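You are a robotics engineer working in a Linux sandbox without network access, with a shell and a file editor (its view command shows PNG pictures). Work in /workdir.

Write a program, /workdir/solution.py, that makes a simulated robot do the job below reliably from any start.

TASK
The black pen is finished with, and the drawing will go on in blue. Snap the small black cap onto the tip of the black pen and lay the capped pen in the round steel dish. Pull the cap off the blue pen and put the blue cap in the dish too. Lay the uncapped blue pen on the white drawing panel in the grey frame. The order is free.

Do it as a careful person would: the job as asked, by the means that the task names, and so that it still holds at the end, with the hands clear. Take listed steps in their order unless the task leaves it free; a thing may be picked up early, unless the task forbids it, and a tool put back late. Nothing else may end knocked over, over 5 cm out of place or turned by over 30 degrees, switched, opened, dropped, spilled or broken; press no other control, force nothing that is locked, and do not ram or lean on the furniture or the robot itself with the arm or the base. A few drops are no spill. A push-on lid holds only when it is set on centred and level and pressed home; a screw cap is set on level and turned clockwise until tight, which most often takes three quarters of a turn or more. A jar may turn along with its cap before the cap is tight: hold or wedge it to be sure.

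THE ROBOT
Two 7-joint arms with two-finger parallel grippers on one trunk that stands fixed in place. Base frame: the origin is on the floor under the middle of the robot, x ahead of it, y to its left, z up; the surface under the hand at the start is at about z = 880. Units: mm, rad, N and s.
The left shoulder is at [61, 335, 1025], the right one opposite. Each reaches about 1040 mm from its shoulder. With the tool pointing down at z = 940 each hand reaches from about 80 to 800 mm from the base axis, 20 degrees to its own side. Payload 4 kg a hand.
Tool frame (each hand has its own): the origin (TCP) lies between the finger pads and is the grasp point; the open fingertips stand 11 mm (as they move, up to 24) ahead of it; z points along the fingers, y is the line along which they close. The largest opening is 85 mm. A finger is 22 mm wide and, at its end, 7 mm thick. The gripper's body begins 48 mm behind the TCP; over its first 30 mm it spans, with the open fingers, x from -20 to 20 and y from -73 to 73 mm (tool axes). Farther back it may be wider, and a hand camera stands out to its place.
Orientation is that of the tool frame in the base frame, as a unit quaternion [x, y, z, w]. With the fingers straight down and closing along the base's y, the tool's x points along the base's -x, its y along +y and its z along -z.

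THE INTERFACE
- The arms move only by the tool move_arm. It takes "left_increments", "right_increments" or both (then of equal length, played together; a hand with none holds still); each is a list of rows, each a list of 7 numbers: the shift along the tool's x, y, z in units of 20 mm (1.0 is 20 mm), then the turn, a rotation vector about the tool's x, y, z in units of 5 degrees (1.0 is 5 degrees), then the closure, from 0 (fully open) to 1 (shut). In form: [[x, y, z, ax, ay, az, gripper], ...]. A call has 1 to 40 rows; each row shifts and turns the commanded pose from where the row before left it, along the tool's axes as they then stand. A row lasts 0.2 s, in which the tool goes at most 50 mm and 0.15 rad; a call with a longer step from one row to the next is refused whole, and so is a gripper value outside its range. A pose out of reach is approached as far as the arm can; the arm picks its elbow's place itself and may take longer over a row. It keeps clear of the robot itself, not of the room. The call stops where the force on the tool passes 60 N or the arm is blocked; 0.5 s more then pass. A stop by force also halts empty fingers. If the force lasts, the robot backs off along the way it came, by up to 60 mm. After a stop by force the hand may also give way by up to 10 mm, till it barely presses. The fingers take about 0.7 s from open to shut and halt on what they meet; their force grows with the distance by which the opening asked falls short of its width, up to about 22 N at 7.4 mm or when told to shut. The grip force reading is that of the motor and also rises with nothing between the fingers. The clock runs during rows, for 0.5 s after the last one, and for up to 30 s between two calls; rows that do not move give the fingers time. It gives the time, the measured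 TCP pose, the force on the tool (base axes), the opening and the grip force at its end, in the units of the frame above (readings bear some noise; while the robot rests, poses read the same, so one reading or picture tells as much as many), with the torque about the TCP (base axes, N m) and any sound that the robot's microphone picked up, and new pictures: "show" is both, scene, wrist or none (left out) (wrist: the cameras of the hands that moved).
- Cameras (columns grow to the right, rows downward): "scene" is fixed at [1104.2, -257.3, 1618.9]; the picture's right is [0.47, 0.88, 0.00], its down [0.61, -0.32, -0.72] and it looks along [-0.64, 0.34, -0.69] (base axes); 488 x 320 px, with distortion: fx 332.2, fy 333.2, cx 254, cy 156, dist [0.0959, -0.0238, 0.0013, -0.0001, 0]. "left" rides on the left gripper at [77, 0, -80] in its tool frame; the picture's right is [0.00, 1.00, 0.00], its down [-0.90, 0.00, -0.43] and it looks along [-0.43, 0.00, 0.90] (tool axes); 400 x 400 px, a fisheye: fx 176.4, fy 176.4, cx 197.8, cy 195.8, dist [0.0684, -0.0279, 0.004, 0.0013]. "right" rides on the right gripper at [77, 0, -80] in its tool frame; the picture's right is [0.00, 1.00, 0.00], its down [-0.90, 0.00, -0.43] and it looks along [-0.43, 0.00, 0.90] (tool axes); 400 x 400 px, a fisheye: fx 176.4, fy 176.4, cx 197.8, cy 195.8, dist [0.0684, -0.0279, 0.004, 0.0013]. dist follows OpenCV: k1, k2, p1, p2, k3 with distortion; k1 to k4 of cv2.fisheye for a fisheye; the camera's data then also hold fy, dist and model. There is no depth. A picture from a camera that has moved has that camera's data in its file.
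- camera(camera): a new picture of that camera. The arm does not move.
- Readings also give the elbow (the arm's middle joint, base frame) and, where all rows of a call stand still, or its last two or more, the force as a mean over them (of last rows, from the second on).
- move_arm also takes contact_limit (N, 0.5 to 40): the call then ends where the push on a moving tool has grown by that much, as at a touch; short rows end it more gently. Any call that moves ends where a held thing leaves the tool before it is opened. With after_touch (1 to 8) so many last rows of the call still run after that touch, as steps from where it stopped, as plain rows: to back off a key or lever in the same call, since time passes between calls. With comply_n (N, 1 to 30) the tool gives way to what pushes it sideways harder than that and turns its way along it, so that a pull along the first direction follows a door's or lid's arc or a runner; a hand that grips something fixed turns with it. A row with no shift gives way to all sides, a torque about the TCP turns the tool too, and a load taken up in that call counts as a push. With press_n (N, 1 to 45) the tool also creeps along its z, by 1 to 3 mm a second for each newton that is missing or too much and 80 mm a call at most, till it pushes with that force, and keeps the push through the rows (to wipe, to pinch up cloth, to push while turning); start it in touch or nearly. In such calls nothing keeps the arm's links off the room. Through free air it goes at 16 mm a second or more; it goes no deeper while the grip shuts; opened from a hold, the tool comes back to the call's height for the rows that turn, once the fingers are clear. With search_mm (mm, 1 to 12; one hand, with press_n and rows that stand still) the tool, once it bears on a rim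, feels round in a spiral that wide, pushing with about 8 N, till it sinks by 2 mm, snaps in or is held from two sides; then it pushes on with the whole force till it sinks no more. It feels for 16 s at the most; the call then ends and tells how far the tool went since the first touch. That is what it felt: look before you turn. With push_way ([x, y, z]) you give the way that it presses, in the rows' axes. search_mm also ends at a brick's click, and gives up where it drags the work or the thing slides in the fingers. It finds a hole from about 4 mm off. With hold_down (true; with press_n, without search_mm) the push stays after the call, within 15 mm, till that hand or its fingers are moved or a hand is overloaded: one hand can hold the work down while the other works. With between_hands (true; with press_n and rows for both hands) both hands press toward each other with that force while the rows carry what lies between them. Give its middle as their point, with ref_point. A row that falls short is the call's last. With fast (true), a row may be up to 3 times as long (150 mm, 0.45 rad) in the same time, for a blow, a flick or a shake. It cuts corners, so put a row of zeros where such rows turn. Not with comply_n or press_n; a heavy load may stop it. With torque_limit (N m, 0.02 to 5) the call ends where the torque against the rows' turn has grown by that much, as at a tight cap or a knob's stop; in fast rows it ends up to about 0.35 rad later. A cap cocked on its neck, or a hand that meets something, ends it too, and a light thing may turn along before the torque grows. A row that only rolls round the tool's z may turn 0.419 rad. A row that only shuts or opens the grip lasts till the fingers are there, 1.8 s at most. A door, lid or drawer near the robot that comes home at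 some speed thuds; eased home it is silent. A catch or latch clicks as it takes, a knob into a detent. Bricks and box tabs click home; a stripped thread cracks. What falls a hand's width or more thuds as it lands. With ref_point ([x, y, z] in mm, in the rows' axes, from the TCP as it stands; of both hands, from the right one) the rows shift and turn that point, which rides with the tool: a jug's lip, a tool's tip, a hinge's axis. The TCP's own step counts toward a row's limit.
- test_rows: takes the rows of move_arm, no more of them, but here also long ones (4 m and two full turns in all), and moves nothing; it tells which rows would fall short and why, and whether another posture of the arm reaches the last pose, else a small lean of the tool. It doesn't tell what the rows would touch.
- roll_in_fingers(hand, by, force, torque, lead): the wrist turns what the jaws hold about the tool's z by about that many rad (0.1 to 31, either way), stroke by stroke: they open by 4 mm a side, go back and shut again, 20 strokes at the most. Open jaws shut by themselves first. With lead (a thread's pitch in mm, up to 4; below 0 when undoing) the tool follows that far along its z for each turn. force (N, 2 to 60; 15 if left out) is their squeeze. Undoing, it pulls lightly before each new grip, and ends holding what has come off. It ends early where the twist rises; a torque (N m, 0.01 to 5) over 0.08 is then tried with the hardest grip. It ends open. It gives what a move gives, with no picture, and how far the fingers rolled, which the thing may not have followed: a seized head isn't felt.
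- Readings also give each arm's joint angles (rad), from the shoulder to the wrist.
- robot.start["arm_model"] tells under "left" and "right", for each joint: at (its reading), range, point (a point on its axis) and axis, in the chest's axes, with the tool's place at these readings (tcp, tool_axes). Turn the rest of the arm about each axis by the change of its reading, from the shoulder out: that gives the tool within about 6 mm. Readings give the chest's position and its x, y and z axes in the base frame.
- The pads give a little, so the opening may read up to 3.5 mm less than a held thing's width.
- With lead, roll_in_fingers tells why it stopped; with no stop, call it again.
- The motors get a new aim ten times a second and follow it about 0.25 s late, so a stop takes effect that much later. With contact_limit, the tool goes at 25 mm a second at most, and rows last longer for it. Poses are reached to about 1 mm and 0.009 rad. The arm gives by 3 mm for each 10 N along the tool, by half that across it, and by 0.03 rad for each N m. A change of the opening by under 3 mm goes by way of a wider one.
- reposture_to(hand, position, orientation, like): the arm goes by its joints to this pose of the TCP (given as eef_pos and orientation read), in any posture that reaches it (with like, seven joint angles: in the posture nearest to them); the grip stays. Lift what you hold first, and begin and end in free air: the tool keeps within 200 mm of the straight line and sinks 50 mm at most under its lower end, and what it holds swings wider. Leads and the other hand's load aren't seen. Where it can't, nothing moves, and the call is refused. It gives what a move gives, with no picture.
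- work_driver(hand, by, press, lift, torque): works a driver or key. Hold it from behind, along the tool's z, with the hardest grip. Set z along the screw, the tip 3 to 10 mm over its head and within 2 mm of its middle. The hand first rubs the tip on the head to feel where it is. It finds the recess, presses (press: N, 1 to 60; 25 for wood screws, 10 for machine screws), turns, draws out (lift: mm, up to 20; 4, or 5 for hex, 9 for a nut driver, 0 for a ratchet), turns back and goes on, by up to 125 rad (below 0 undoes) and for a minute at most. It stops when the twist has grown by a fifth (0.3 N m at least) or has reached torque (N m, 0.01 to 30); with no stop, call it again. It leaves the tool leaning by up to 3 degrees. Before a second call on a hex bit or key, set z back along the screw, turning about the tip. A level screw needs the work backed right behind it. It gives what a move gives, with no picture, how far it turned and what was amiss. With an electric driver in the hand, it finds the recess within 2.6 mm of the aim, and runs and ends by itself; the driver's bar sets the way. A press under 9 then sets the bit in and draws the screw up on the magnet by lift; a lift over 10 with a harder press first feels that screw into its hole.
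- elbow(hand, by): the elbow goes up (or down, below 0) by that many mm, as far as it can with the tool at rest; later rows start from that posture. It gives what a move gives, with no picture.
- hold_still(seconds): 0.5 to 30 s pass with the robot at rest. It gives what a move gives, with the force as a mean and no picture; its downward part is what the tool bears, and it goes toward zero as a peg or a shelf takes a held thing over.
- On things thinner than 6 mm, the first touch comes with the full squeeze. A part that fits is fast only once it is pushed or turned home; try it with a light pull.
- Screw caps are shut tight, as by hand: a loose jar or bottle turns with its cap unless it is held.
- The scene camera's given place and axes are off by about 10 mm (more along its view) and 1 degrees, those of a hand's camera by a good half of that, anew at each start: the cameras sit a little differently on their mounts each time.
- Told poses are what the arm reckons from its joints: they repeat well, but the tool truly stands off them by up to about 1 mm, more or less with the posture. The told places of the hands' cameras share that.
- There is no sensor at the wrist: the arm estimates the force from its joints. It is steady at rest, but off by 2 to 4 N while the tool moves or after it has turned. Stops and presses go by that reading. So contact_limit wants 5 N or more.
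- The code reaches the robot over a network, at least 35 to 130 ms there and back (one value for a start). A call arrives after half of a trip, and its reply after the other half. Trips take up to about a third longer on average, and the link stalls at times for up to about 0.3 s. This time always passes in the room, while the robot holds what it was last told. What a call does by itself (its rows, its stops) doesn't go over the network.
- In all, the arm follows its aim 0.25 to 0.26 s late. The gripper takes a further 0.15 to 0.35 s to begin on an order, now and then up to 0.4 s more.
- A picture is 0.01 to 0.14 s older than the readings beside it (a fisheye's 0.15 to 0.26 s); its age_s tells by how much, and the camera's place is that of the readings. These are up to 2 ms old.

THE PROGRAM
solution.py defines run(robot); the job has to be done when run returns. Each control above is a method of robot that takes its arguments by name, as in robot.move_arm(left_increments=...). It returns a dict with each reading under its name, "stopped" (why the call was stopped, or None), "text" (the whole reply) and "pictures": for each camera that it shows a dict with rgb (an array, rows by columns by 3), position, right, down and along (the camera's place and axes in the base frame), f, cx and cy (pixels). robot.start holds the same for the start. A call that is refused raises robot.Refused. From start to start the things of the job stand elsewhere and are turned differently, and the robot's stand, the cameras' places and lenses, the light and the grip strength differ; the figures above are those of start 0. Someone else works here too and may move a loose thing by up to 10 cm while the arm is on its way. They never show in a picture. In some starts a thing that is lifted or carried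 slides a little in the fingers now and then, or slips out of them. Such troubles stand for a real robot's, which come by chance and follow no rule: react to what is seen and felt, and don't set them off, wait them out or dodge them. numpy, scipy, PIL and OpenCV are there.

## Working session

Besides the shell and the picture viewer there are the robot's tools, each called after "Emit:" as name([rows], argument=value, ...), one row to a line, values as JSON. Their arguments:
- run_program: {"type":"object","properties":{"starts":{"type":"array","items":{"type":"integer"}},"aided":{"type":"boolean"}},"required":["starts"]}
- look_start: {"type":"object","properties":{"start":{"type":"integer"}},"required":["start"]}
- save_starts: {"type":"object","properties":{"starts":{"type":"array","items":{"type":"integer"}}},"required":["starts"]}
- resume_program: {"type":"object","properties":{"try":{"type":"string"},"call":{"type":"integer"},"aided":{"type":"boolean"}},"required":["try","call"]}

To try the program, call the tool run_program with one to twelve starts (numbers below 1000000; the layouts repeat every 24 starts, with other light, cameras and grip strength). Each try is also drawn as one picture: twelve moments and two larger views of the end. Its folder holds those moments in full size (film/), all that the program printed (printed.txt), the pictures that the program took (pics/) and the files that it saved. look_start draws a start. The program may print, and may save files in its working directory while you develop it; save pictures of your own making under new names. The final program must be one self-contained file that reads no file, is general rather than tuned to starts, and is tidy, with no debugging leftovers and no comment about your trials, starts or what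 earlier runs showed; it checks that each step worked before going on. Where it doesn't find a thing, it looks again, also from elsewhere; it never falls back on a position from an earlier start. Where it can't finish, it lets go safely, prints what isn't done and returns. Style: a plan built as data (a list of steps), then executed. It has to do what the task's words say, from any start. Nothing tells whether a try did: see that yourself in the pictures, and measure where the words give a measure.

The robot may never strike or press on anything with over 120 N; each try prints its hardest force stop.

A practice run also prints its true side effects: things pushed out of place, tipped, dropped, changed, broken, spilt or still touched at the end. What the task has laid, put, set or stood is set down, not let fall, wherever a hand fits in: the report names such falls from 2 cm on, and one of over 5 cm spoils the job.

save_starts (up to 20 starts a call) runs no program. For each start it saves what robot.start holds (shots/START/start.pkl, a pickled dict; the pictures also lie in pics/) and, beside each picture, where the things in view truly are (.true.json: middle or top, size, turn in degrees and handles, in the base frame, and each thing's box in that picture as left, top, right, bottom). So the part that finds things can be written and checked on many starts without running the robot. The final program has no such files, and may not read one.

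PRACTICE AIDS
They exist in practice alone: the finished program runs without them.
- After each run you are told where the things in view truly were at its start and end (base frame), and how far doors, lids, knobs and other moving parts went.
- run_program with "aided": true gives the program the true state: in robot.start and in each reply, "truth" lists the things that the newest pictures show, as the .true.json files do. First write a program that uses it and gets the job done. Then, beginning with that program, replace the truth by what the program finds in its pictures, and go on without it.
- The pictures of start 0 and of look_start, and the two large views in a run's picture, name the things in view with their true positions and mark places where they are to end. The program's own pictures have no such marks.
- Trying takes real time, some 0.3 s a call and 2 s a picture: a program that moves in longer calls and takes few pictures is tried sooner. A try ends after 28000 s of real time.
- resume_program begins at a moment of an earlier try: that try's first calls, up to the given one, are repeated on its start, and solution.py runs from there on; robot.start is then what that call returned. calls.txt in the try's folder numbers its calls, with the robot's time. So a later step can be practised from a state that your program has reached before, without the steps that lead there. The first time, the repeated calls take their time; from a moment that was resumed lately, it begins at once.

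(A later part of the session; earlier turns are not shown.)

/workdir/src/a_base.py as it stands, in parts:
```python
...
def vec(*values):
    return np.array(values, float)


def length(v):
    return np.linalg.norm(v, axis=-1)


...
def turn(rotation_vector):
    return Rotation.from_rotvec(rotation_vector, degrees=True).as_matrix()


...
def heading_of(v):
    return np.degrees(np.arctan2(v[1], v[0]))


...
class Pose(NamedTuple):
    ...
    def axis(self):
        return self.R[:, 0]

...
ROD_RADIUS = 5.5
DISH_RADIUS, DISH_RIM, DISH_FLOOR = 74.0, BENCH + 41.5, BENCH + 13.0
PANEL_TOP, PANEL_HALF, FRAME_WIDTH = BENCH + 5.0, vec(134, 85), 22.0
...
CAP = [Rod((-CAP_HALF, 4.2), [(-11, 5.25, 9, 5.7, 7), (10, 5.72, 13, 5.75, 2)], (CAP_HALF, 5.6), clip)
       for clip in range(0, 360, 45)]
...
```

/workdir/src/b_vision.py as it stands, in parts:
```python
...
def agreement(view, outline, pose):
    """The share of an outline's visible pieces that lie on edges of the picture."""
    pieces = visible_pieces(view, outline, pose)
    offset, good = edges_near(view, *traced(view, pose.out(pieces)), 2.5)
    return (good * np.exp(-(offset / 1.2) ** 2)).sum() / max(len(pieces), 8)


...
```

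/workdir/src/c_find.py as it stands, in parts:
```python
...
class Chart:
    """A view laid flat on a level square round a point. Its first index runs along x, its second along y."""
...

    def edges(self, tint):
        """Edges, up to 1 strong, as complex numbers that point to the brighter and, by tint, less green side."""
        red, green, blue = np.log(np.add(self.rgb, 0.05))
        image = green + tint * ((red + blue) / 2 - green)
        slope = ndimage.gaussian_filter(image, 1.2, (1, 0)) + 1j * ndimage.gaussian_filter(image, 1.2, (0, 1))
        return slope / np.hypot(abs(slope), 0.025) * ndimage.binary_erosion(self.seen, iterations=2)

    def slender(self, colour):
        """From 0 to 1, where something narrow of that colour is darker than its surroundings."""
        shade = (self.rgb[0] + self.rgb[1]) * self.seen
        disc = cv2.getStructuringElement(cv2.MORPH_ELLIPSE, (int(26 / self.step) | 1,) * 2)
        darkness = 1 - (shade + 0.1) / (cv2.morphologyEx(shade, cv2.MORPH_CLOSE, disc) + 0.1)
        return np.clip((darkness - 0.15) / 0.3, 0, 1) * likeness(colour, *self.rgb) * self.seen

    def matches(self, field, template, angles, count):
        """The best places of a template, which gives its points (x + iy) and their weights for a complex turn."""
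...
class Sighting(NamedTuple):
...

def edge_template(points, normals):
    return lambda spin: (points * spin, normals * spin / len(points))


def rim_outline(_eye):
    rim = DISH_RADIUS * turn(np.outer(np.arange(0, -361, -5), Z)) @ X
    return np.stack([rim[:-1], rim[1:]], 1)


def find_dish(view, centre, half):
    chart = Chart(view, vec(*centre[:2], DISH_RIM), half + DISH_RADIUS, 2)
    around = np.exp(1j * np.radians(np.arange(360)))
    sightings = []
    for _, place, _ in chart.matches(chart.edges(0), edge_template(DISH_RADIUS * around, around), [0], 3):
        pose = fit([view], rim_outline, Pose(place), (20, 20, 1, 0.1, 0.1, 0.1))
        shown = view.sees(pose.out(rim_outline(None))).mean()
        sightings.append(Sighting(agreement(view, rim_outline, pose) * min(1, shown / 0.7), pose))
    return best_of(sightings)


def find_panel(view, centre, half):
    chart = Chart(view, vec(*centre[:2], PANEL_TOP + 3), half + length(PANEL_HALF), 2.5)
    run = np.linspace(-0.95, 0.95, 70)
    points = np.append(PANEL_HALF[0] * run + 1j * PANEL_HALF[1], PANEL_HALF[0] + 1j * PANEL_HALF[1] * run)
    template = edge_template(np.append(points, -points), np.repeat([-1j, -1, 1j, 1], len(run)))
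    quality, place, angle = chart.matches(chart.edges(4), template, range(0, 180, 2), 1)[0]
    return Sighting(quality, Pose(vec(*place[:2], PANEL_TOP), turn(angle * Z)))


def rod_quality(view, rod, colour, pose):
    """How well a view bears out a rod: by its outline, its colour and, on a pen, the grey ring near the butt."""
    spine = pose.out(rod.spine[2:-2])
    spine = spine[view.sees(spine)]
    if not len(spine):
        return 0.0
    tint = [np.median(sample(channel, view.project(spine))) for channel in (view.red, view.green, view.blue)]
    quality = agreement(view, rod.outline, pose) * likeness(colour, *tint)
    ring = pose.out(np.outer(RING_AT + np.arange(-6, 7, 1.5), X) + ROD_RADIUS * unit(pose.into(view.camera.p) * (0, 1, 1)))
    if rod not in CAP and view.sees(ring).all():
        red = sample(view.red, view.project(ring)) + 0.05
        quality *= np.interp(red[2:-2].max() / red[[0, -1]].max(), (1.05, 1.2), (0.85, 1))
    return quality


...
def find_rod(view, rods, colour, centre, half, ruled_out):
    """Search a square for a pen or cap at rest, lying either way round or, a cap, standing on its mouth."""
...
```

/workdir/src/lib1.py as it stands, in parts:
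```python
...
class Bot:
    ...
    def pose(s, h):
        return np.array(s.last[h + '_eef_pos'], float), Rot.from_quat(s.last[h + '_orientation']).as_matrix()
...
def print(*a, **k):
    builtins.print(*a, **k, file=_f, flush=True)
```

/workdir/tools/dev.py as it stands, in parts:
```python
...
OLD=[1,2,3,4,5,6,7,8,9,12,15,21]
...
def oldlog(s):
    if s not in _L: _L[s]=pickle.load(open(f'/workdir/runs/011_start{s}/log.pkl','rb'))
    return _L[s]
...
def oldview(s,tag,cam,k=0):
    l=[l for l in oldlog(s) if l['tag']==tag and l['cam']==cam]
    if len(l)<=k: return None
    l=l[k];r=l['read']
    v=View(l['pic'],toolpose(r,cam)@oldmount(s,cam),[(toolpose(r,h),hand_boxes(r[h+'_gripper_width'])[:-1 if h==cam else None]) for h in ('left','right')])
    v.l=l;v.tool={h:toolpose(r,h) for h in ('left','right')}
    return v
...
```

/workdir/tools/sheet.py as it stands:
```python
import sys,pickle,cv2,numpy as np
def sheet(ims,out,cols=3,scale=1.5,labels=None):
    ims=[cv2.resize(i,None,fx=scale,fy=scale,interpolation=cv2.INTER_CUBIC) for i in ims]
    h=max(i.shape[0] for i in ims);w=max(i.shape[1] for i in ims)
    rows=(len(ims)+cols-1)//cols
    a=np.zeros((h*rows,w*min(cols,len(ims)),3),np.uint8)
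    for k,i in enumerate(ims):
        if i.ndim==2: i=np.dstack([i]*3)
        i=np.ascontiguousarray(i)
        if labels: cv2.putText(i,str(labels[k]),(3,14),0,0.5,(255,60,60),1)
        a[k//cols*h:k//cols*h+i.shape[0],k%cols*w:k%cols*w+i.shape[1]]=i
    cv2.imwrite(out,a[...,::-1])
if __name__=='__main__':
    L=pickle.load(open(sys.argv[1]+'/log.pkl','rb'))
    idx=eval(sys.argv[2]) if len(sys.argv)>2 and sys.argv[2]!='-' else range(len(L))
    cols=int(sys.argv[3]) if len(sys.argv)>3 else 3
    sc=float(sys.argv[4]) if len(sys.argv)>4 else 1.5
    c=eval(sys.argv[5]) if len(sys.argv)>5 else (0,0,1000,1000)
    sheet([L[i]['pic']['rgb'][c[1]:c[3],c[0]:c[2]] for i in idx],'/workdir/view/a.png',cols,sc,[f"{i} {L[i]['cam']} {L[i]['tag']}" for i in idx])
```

View /workdir/view/b.png

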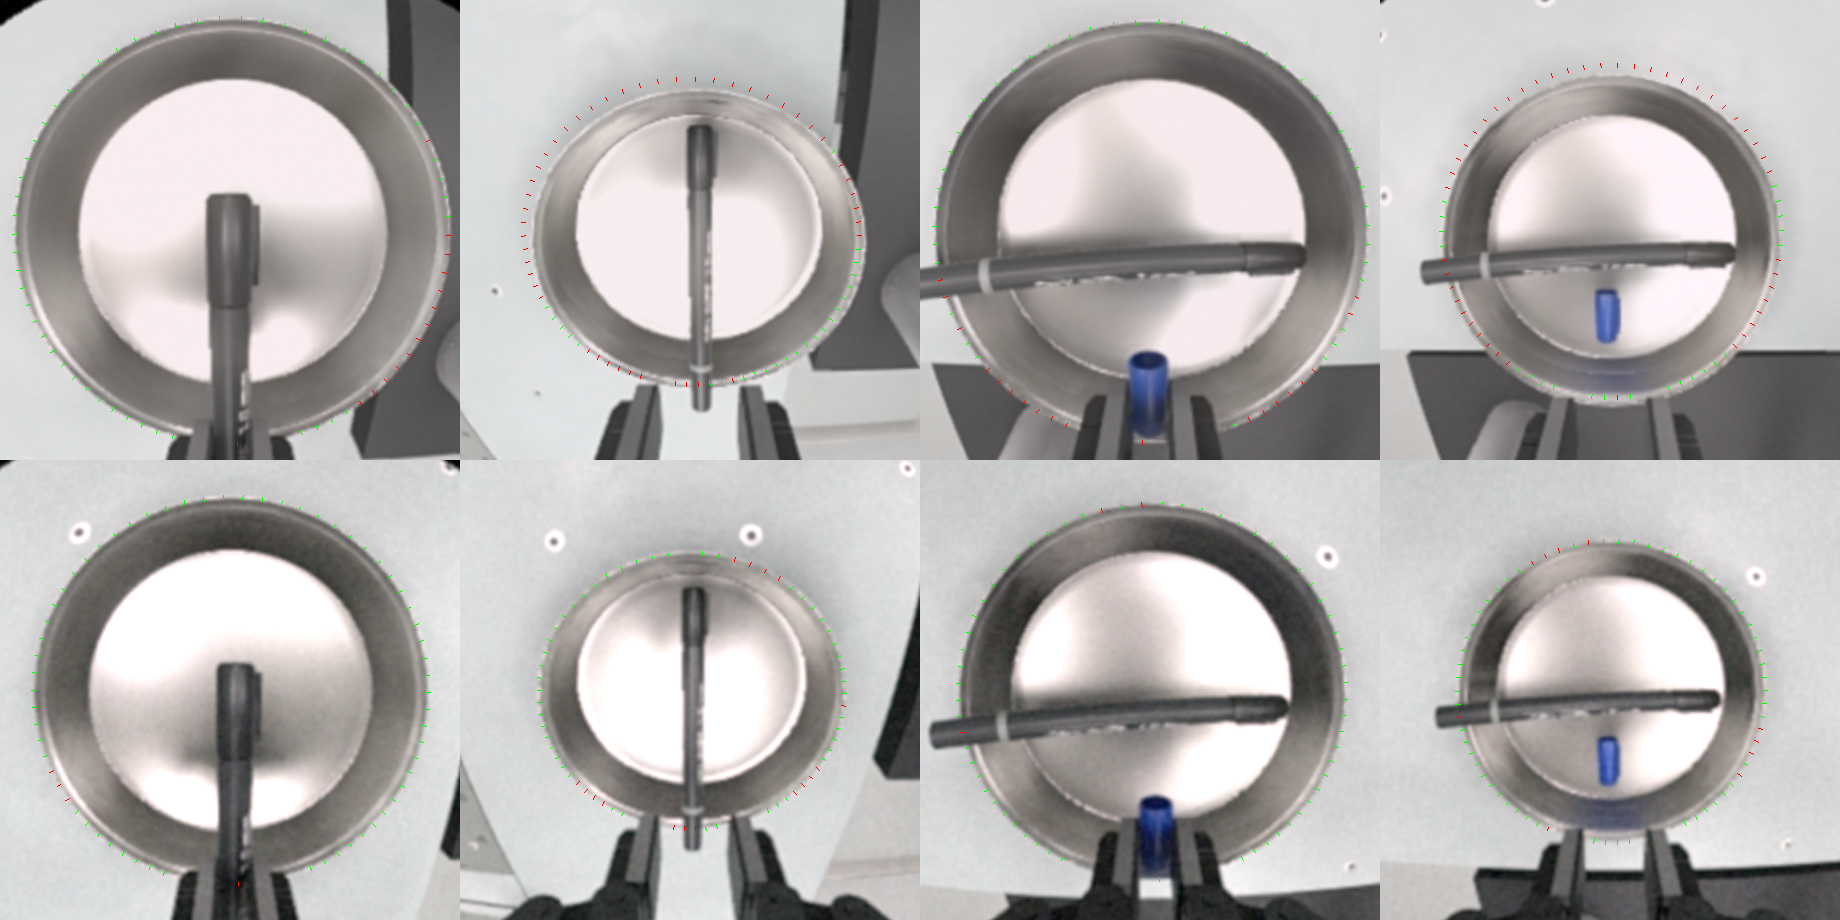

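```bash
cd /workdir && python3 - <<'E'
s=open('src/c_find.py').read()
i=s.index('    def edges(self');j=s.index('    def slender')
s=s[:i]+'''    def edges(self):
        """Edge strength, up to 1, as complex numbers whose angle is twice that of the edge's normal."""
        red, green, blue = np.log(np.add(self.rgb, 0.05))
        field, energy = 0, 0.012 ** 2
        for image in (green, 3 * ((red + blue) / 2 - green)):
            slope = ndimage.gaussian_filter(image, 1, (1, 0)) + 1j * ndimage.gaussian_filter(image, 1, (0, 1))
            field, energy = field + slope ** 2, energy + abs(slope) ** 2
        return field / energy * ndimage.binary_erosion(self.seen, iterations=2)

'''+s[j:]
i=s.index('def edge_template');j=s.index('def rod_quality')
s=s[:i]+'''def edge_template(points, normals):
    return lambda spin: (points * spin, (normals * spin) ** 2 / len(points))


def dish_floor_outline(_eye):
    """The circle where the dish's dark wall meets its bright floor."""
    circle = FLOOR_RADIUS * turn(np.outer(np.arange(0, 361, 6), Z)) @ X
    return np.stack([circle[:-1], circle[1:]], 1)


def find_dish(view, centre, half):
    """The middle of the dish's floor: found by the rim, made exact by the floor's edge."""
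    chart = Chart(view, vec(*centre[:2], DISH_RIM), half + DISH_RADIUS, 2)
    around = np.exp(1j * np.radians(np.arange(360)))
    quality, place, _ = chart.matches(chart.edges(), edge_template((DISH_RADIUS - 1) * around, around), [0], 1)[0]
    return Sighting(quality, fit([view], dish_floor_outline, Pose(vec(*place[:2], DISH_FLOOR)), (12, 12, 1, 0.1, 0.1, 0.1)))


def find_panel(view, centre, half):
    """The middle of the drawing panel, by the inner and outer edges of its frame; x runs along it."""
    chart = Chart(view, vec(*centre[:2], PANEL_TOP + 3), half + length(PANEL_HALF), 2.5)
    run = np.linspace(-0.95, 0.95, 70)
    points = np.concatenate([np.append(a * run + 1j * b, a + 1j * b * run) for a, b in (PANEL_HALF, PANEL_HALF + FRAME_WIDTH)])
    template = edge_template(np.append(points, -points), np.repeat([1j, 1] * 4, len(run)))
    quality, place, angle = chart.matches(chart.edges(), template, range(0, 180, 2), 1)[0]
    return Sighting(quality, Pose(vec(*place[:2], PANEL_TOP), turn(angle * Z)))


'''+s[j:]
open('src/c_find.py','w').write(s)
s=open('src/a_base.py').read()
s=s.replace("DISH_RADIUS, DISH_RIM, DISH_FLOOR = 74.0,","DISH_RADIUS, FLOOR_RADIUS, DISH_RIM, DISH_FLOOR = 74.0, 63.0,")
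open('src/a_base.py','w').write(s)
E
cat > /tmp/t4.py <<'E'
exec(open('/workdir/tools/dev.py').read())
for FLOOR_RADIUS in (62,62.5,63,63.5,64):
  o={}
  for s in OLD:
    if s==4: continue
    for tag in ('survey','dish','up','dish2','up2'):
        v=oldview(s,tag,'left');dish=vec(*[t for t in v.l['truth'] if 'dish' in t['name']][0]['centre'])
        f=find_dish(v,dish,60);o.setdefault(tag,[]).append([f.quality,agreement(v,dish_floor_outline,f.pose),*(f.pose.p-dish+8*Z)])
  for k,a in o.items(): print(FLOOR_RADIUS,k,np.mean(a,0),np.min(a,0)[:2],np.abs(a).max(0)[2:])
E
python3 /tmp/t4.py
cat > /tmp/t3.py <<'E'
exec(open('/workdir/tools/dev.py').read())
for s in OLD:
    pan=vec(*[t for t in oldlog(s)[2]['truth'] if 'top' in t][0]['top'])
    o=[]
    def rep(f,c): o.append('%.2f %s %.0f/%.0f'%(f.quality,np.round(f.pose.p-c).astype(int),heading_of(f.pose.axis),90*f.pose.axis[2]) if f.pose else 'none')
    v2=oldview(s,'panel','right');rep(find_panel(v2,vec(750,100,0),300),pan)
    v=oldview(s,'survey','right');rep(find_panel(v,v.camera.p,300),pan)
    pen=lambda p:abs(p[1]-pan[1]+75)<10 and abs(p[0]-pan[0]+239)<78
    cap=pan+(-298,-205,8)
    rep(find_rod(v,CAP,'black',v.camera.p,350,pen),cap)
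    for w in (v,v2): rep(find_rod(w,CAP,'black',v.camera.p,350,lambda p:pen(p) or length((p-cap)[:2])<25),cap)
    print(s,' | '.join(o))
E
python3 /tmp/t3.py
```

```text
62 survey [0.79 0.67 0.51 0.6  0.11] [0.73 0.54] [2.25 2.35 0.14]
62 dish [0.81 0.54 0.01 0.31 0.45] [0.79 0.43] [1.12 1.92 0.59]
62 up [ 0.77  0.56  0.38 -0.52  0.32] [0.7  0.42] [1.06 1.46 0.39]
62 dish2 [0.7  0.4  0.24 0.65 0.54] [0.67 0.3 ] [1.66 3.12 0.65]
62 up2 [0.76 0.45 0.36 0.5  0.34] [0.73 0.36] [1.14 1.17 0.41]
62.5 survey [0.79 0.8  0.48 0.6  0.07] [0.73 0.73] [2.19 2.46 0.09]
62.5 dish [0.81 0.79 0.02 0.39 0.24] [0.79 0.71] [1.14 2.01 0.35]
62.5 up [ 0.77  0.78  0.38 -0.34  0.19] [0.7  0.64] [1.06 1.28 0.26]
62.5 dish2 [0.7  0.63 0.09 0.67 0.34] [0.67 0.53] [1.48 3.16 0.43]
62.5 up2 [0.76 0.68 0.27 0.51 0.22] [0.73 0.58] [1.07 1.16 0.26]
63 survey [0.79 0.89 0.46 0.62 0.03] [0.73 0.75] [2.14 2.58 0.06]
63 dish [0.81 0.91 0.02 0.47 0.02] [0.79 0.88] [1.15 2.09 0.11]
63 up [ 0.77  0.9   0.38 -0.15  0.06] [0.7  0.81] [1.06 1.1  0.14]
63 dish2 [ 0.7   0.8  -0.06  0.69  0.14] [0.67 0.75] [1.32 3.18 0.22]
63 up2 [0.76 0.85 0.18 0.52 0.09] [0.73 0.78] [0.99 1.14 0.13]
63.5 survey [ 0.79  0.89  0.44  0.64 -0.01] [0.73 0.73] [2.1  2.71 0.03]
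63.5 dish [ 0.81  0.84  0.03  0.54 -0.19] [0.79 0.74] [1.16 2.18 0.3 ]
63.5 up [ 0.77  0.87  0.38  0.04 -0.07] [0.7  0.79] [1.06 0.91 0.17]
63.5 dish2 [ 0.7   0.83 -0.21  0.7  -0.06] [0.67 0.8 ] [1.18 3.21 0.19]
63.5 up2 [ 0.76  0.89  0.08  0.52 -0.03] [0.73 0.83] [0.92 1.14 0.06]
64 survey [ 0.79  0.82  0.41  0.65 -0.05] [0.73 0.66] [2.16 2.8  0.07]
64 dish [ 0.81  0.63  0.03  0.62 -0.4 ] [0.79 0.49] [1.18 2.27 0.51]
64 up [ 0.77  0.71  0.38  0.23 -0.2 ] [0.7  0.56] [1.06 0.96 0.3 ]
64 dish2 [ 0.7   0.71 -0.36  0.72 -0.26] [0.67 0.59] [1.34 3.25 0.39]
64 up2 [ 0.76  0.77 -0.01  0.53 -0.16] [0.73 0.7 ] [0.84 1.13 0.19]
1 0.75 [1 5 0] 90/0 | 0.39 [-292 -173    0] 0/0 | 0.86 [1 3 0] 104/-90 | 0.83 [-167 -474   -3] 41/0 | 0.60 [-30 226  -4] 69/0
2 0.80 [3 2 0] 90/0 | 0.43 [-320   15    0] 2/0 | 0.99 [1 2 0] 118/-90 | 0.56 [-166 -244   -5] -133/-0 | 0.77 [346 305  -3] -163/-0
3 0.80 [1 2 0] 90/0 | 0.44 [-319 -200    0] 0/0 | 0.87 [-1  2  0] -45/-90 | 0.56 [-167 -196   -6] -132/-0 | 0.71 [343 304  -3] -165/-0
4 0.78 [6 2 0] 90/0 | 0.37 [-611 -335    0] 90/0 | 0.98 [1 2 0] 37/-90 | 0.58 [-160  -65   -4] -94/-0 | 0.77 [-159  283   -5] -89/-0
5 0.76 [3 2 0] 90/0 | 0.44 [-320 -200    0] 0/0 | 0.89 [-1  2  0] -42/-90 | 0.63 [-141  310    1] -160/-90 | 0.76 [344 304  -3] 18/-0
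6 0.79 [3 2 0] 90/0 | 0.44 [-319 -201    0] 0/0 | 0.87 [-1  2  0] -45/-90 | 0.64 [  2 266  -5] 86/0 | 0.69 [344 304  -3] 20/-0
7 0.71 [3 2 0] 90/0 | 0.42 [-319 -229    0] 2/0 | 0.99 [-1  1  0] -133/-90 | 0.66 [216  44  -4] -2/-0 | 0.79 [345 305  -2] -161/-0
8 0.75 [6 2 0] 90/0 | 0.46 [-318   20    0] 0/0 | 0.96 [0 3 0] 118/-90 | 0.60 [-192 -424    2] 6/-0 | 0.75 [344 301   1] -158/-0
9 0.83 [3 2 0] 90/0 | 0.38 [-611 -340    0] 90/0 | 0.98 [0 1 0] -71/-90 | 0.55 [ 48 278  -5] 3/0 | 0.75 [337 298   1] -160/-1
12 0.83 [3 0 0] 90/0 | 0.37 [-608 -290    0] 90/0 | 0.88 [1 1 0] -125/-90 | 0.59 [-170 -377    1] 6/-0 | 0.65 [114 351   0] 88/0
15 0.80 [3 2 0] 90/0 | 0.42 [-320 -230    0] 2/0 | 0.99 [-1  1  0] 171/-90 | 0.63 [188  73  -5] 90/0 | 0.80 [343 302  -3] -160/-0
21 0.67 [6 0 0] 90/0 | 0.41 [-297 -224    0] 0/0 | 0.92 [0 2 0] -114/-90 | 0.58 [ 14 205  -5] -16/0 | 0.72 [349 304  -3] -159/-0
```

```bash
cd /workdir && python3 - <<'E'
exec(open('/workdir/tools/dev.py').read())
K=" joints allow a turn about the tool's z of"
for s in range(24):
    d=pickle.load(open(f'shots/{s}/start.pkl','rb'));print(s,d['left_joint angles'][6],d['right_joint angles'][6],end=' | ')
print()
for l in oldlog(3):
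    if l['tag'] in ('survey','black','cap','pre','dish','blue','bpre','panel','dish2'):
        h=l['cam'];r=l['read'];print(l['tag'],h,r['time'],r[h+'_joint angles'],r[h+K])
print(d.keys())
E
sed -n 1,4p runs/011_start3/out.txt | cut -c1-200; cat runs/011_start3/calls.txt | head -5 | cut -c1-250; grep -h -o "stopped in.*" runs/011_start*/out.txt | cut -c1-200 | sed 's/[0-9]\+/N/g' | sort | uniq -c
```

```text
0 2.817 2.491 | 1 2.698 2.573 | 2 2.414 2.478 | 3 2.744 2.51 | 4 2.583 2.517 | 5 2.541 2.491 | 6 2.548 2.581 | 7 2.604 2.47 | 8 2.32 2.553 | 9 2.709 2.403 | 10 2.665 2.527 | 11 2.873 2.51 | 12 2.52 2.627 | 13 2.304 2.51 | 14 2.697 2.534 | 15 2.765 2.527 | 16 2.532 2.532 | 17 2.525 2.478 | 18 2.735 2.506 | 19 2.904 2.471 | 20 2.559 2.569 | 21 2.599 2.423 | 22 3.032 2.419 | 23 2.662 2.505 | 
survey left 6.4 [-0.061, 0.119, -0.387, 1.606, 0.042, 1.422, -0.332] [3.491, -2.793]
survey right 6.4 [0.403, 0.188, -0.129, 1.506, 0.023, 1.447, -0.536] [2.618, -3.665]
panel right 8.7 [0.365, 0.358, -0.152, 1.662, 0.175, 0.527, -0.183] [3.84, -4.014]
black left 13.9 [0.428, 0.703, -0.403, 1.211, 0.267, 1.281, -0.819] [4.363, -2.967]
black left 15.4 [0.428, 0.724, -0.394, 1.255, 0.272, 1.216, -0.827] [4.363, -2.967]
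cap right 32.3 [0.426, 0.581, -0.408, 1.47, 0.466, 1.415, 0.632] [4.538, -2.967]
cap right 33.1 [0.429, 0.599, -0.401, 1.494, 0.473, 1.379, 0.613] [4.538, -2.967]
pre left 43.1 [0.934, 0.555, -0.456, 1.84, 1.276, 1.059, -0.578] [3.665, -2.618]
pre right 43.1 [-0.752, 1.014, -0.696, 1.759, -0.611, 1.25, 1.559] [5.061, -3.142]
dish left 62.1 [-0.887, 0.513, -0.785, 1.62, 0.387, 1.166, 1.58] [2.094, -6.109]
dish left 63.7 [-0.89, 0.513, -0.785, 1.618, 0.386, 1.166, 1.583] [2.094, -6.109]
blue right 77.1 [-2.183, -0.223, -2.274, 2.227, -0.473, 0.182, 0.29] [4.189, -3.84]
blue right 78.5 [-2.409, -0.246, -2.525, 2.276, -0.593, 0.075, 0.41] [4.189, -4.538]
bpre left 92.4 [0.82, 0.689, -0.705, 1.709, 1.347, 1.248, -0.557] [3.665, -2.618]
t6 l [ 399.7  230.3 1088.5] e[-0.3  0.3 -1.5] 0.3 F [1.9, 1.2, 1.6] w 85.1 0.0  
t6 r [ 400.  -139.6 1090.2] e[0.  0.4 0.2] 0.4 F [3.5, -1.2, -2.5] w 85.1 0.1  
  truth survey [('pen', [508.0, -1.0, 885.0], -90.0, 90), ('pen', [508.0, -250.0, 886.0], -90.0, 90), ('pen cap', [450.0, -131.0, 893.0], -90.0, 0), ('pen cap', [571.0, -251.0, 885.0], -90.0, 90)]
  truth survey [('pen', [508.0, -1.0, 885.0], -90.0, 90), ('pen', [508.0, -250.0, 886.0], -90.0, 90), ('pen cap', [450.0, -131.0, 893.0], -90.0, 0), ('pen cap', [571.0, -251.0, 885.0], -90.0, 90)]
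1 6.4 s move_arm
2 6.4 s camera
3 6.5 s camera
4 8.7 s move_arm
5 8.7 s camera
      1 stopped in row N (left hand): the force on the tool changed  ['the force on the tool changed by as much as was asked; the c']
     33 stopped in row N (left hand): the force on the tool changed ['the force on the tool changed by as much as was asked; the c']
     20 stopped in row N (right hand): the force on the tool change ['the force on the tool changed by as much as was asked; the c']Traceback (most recent call last):
  File "<stdin>", line 8, in <module>
KeyError: "right joints allow a turn about the tool's z of"
```

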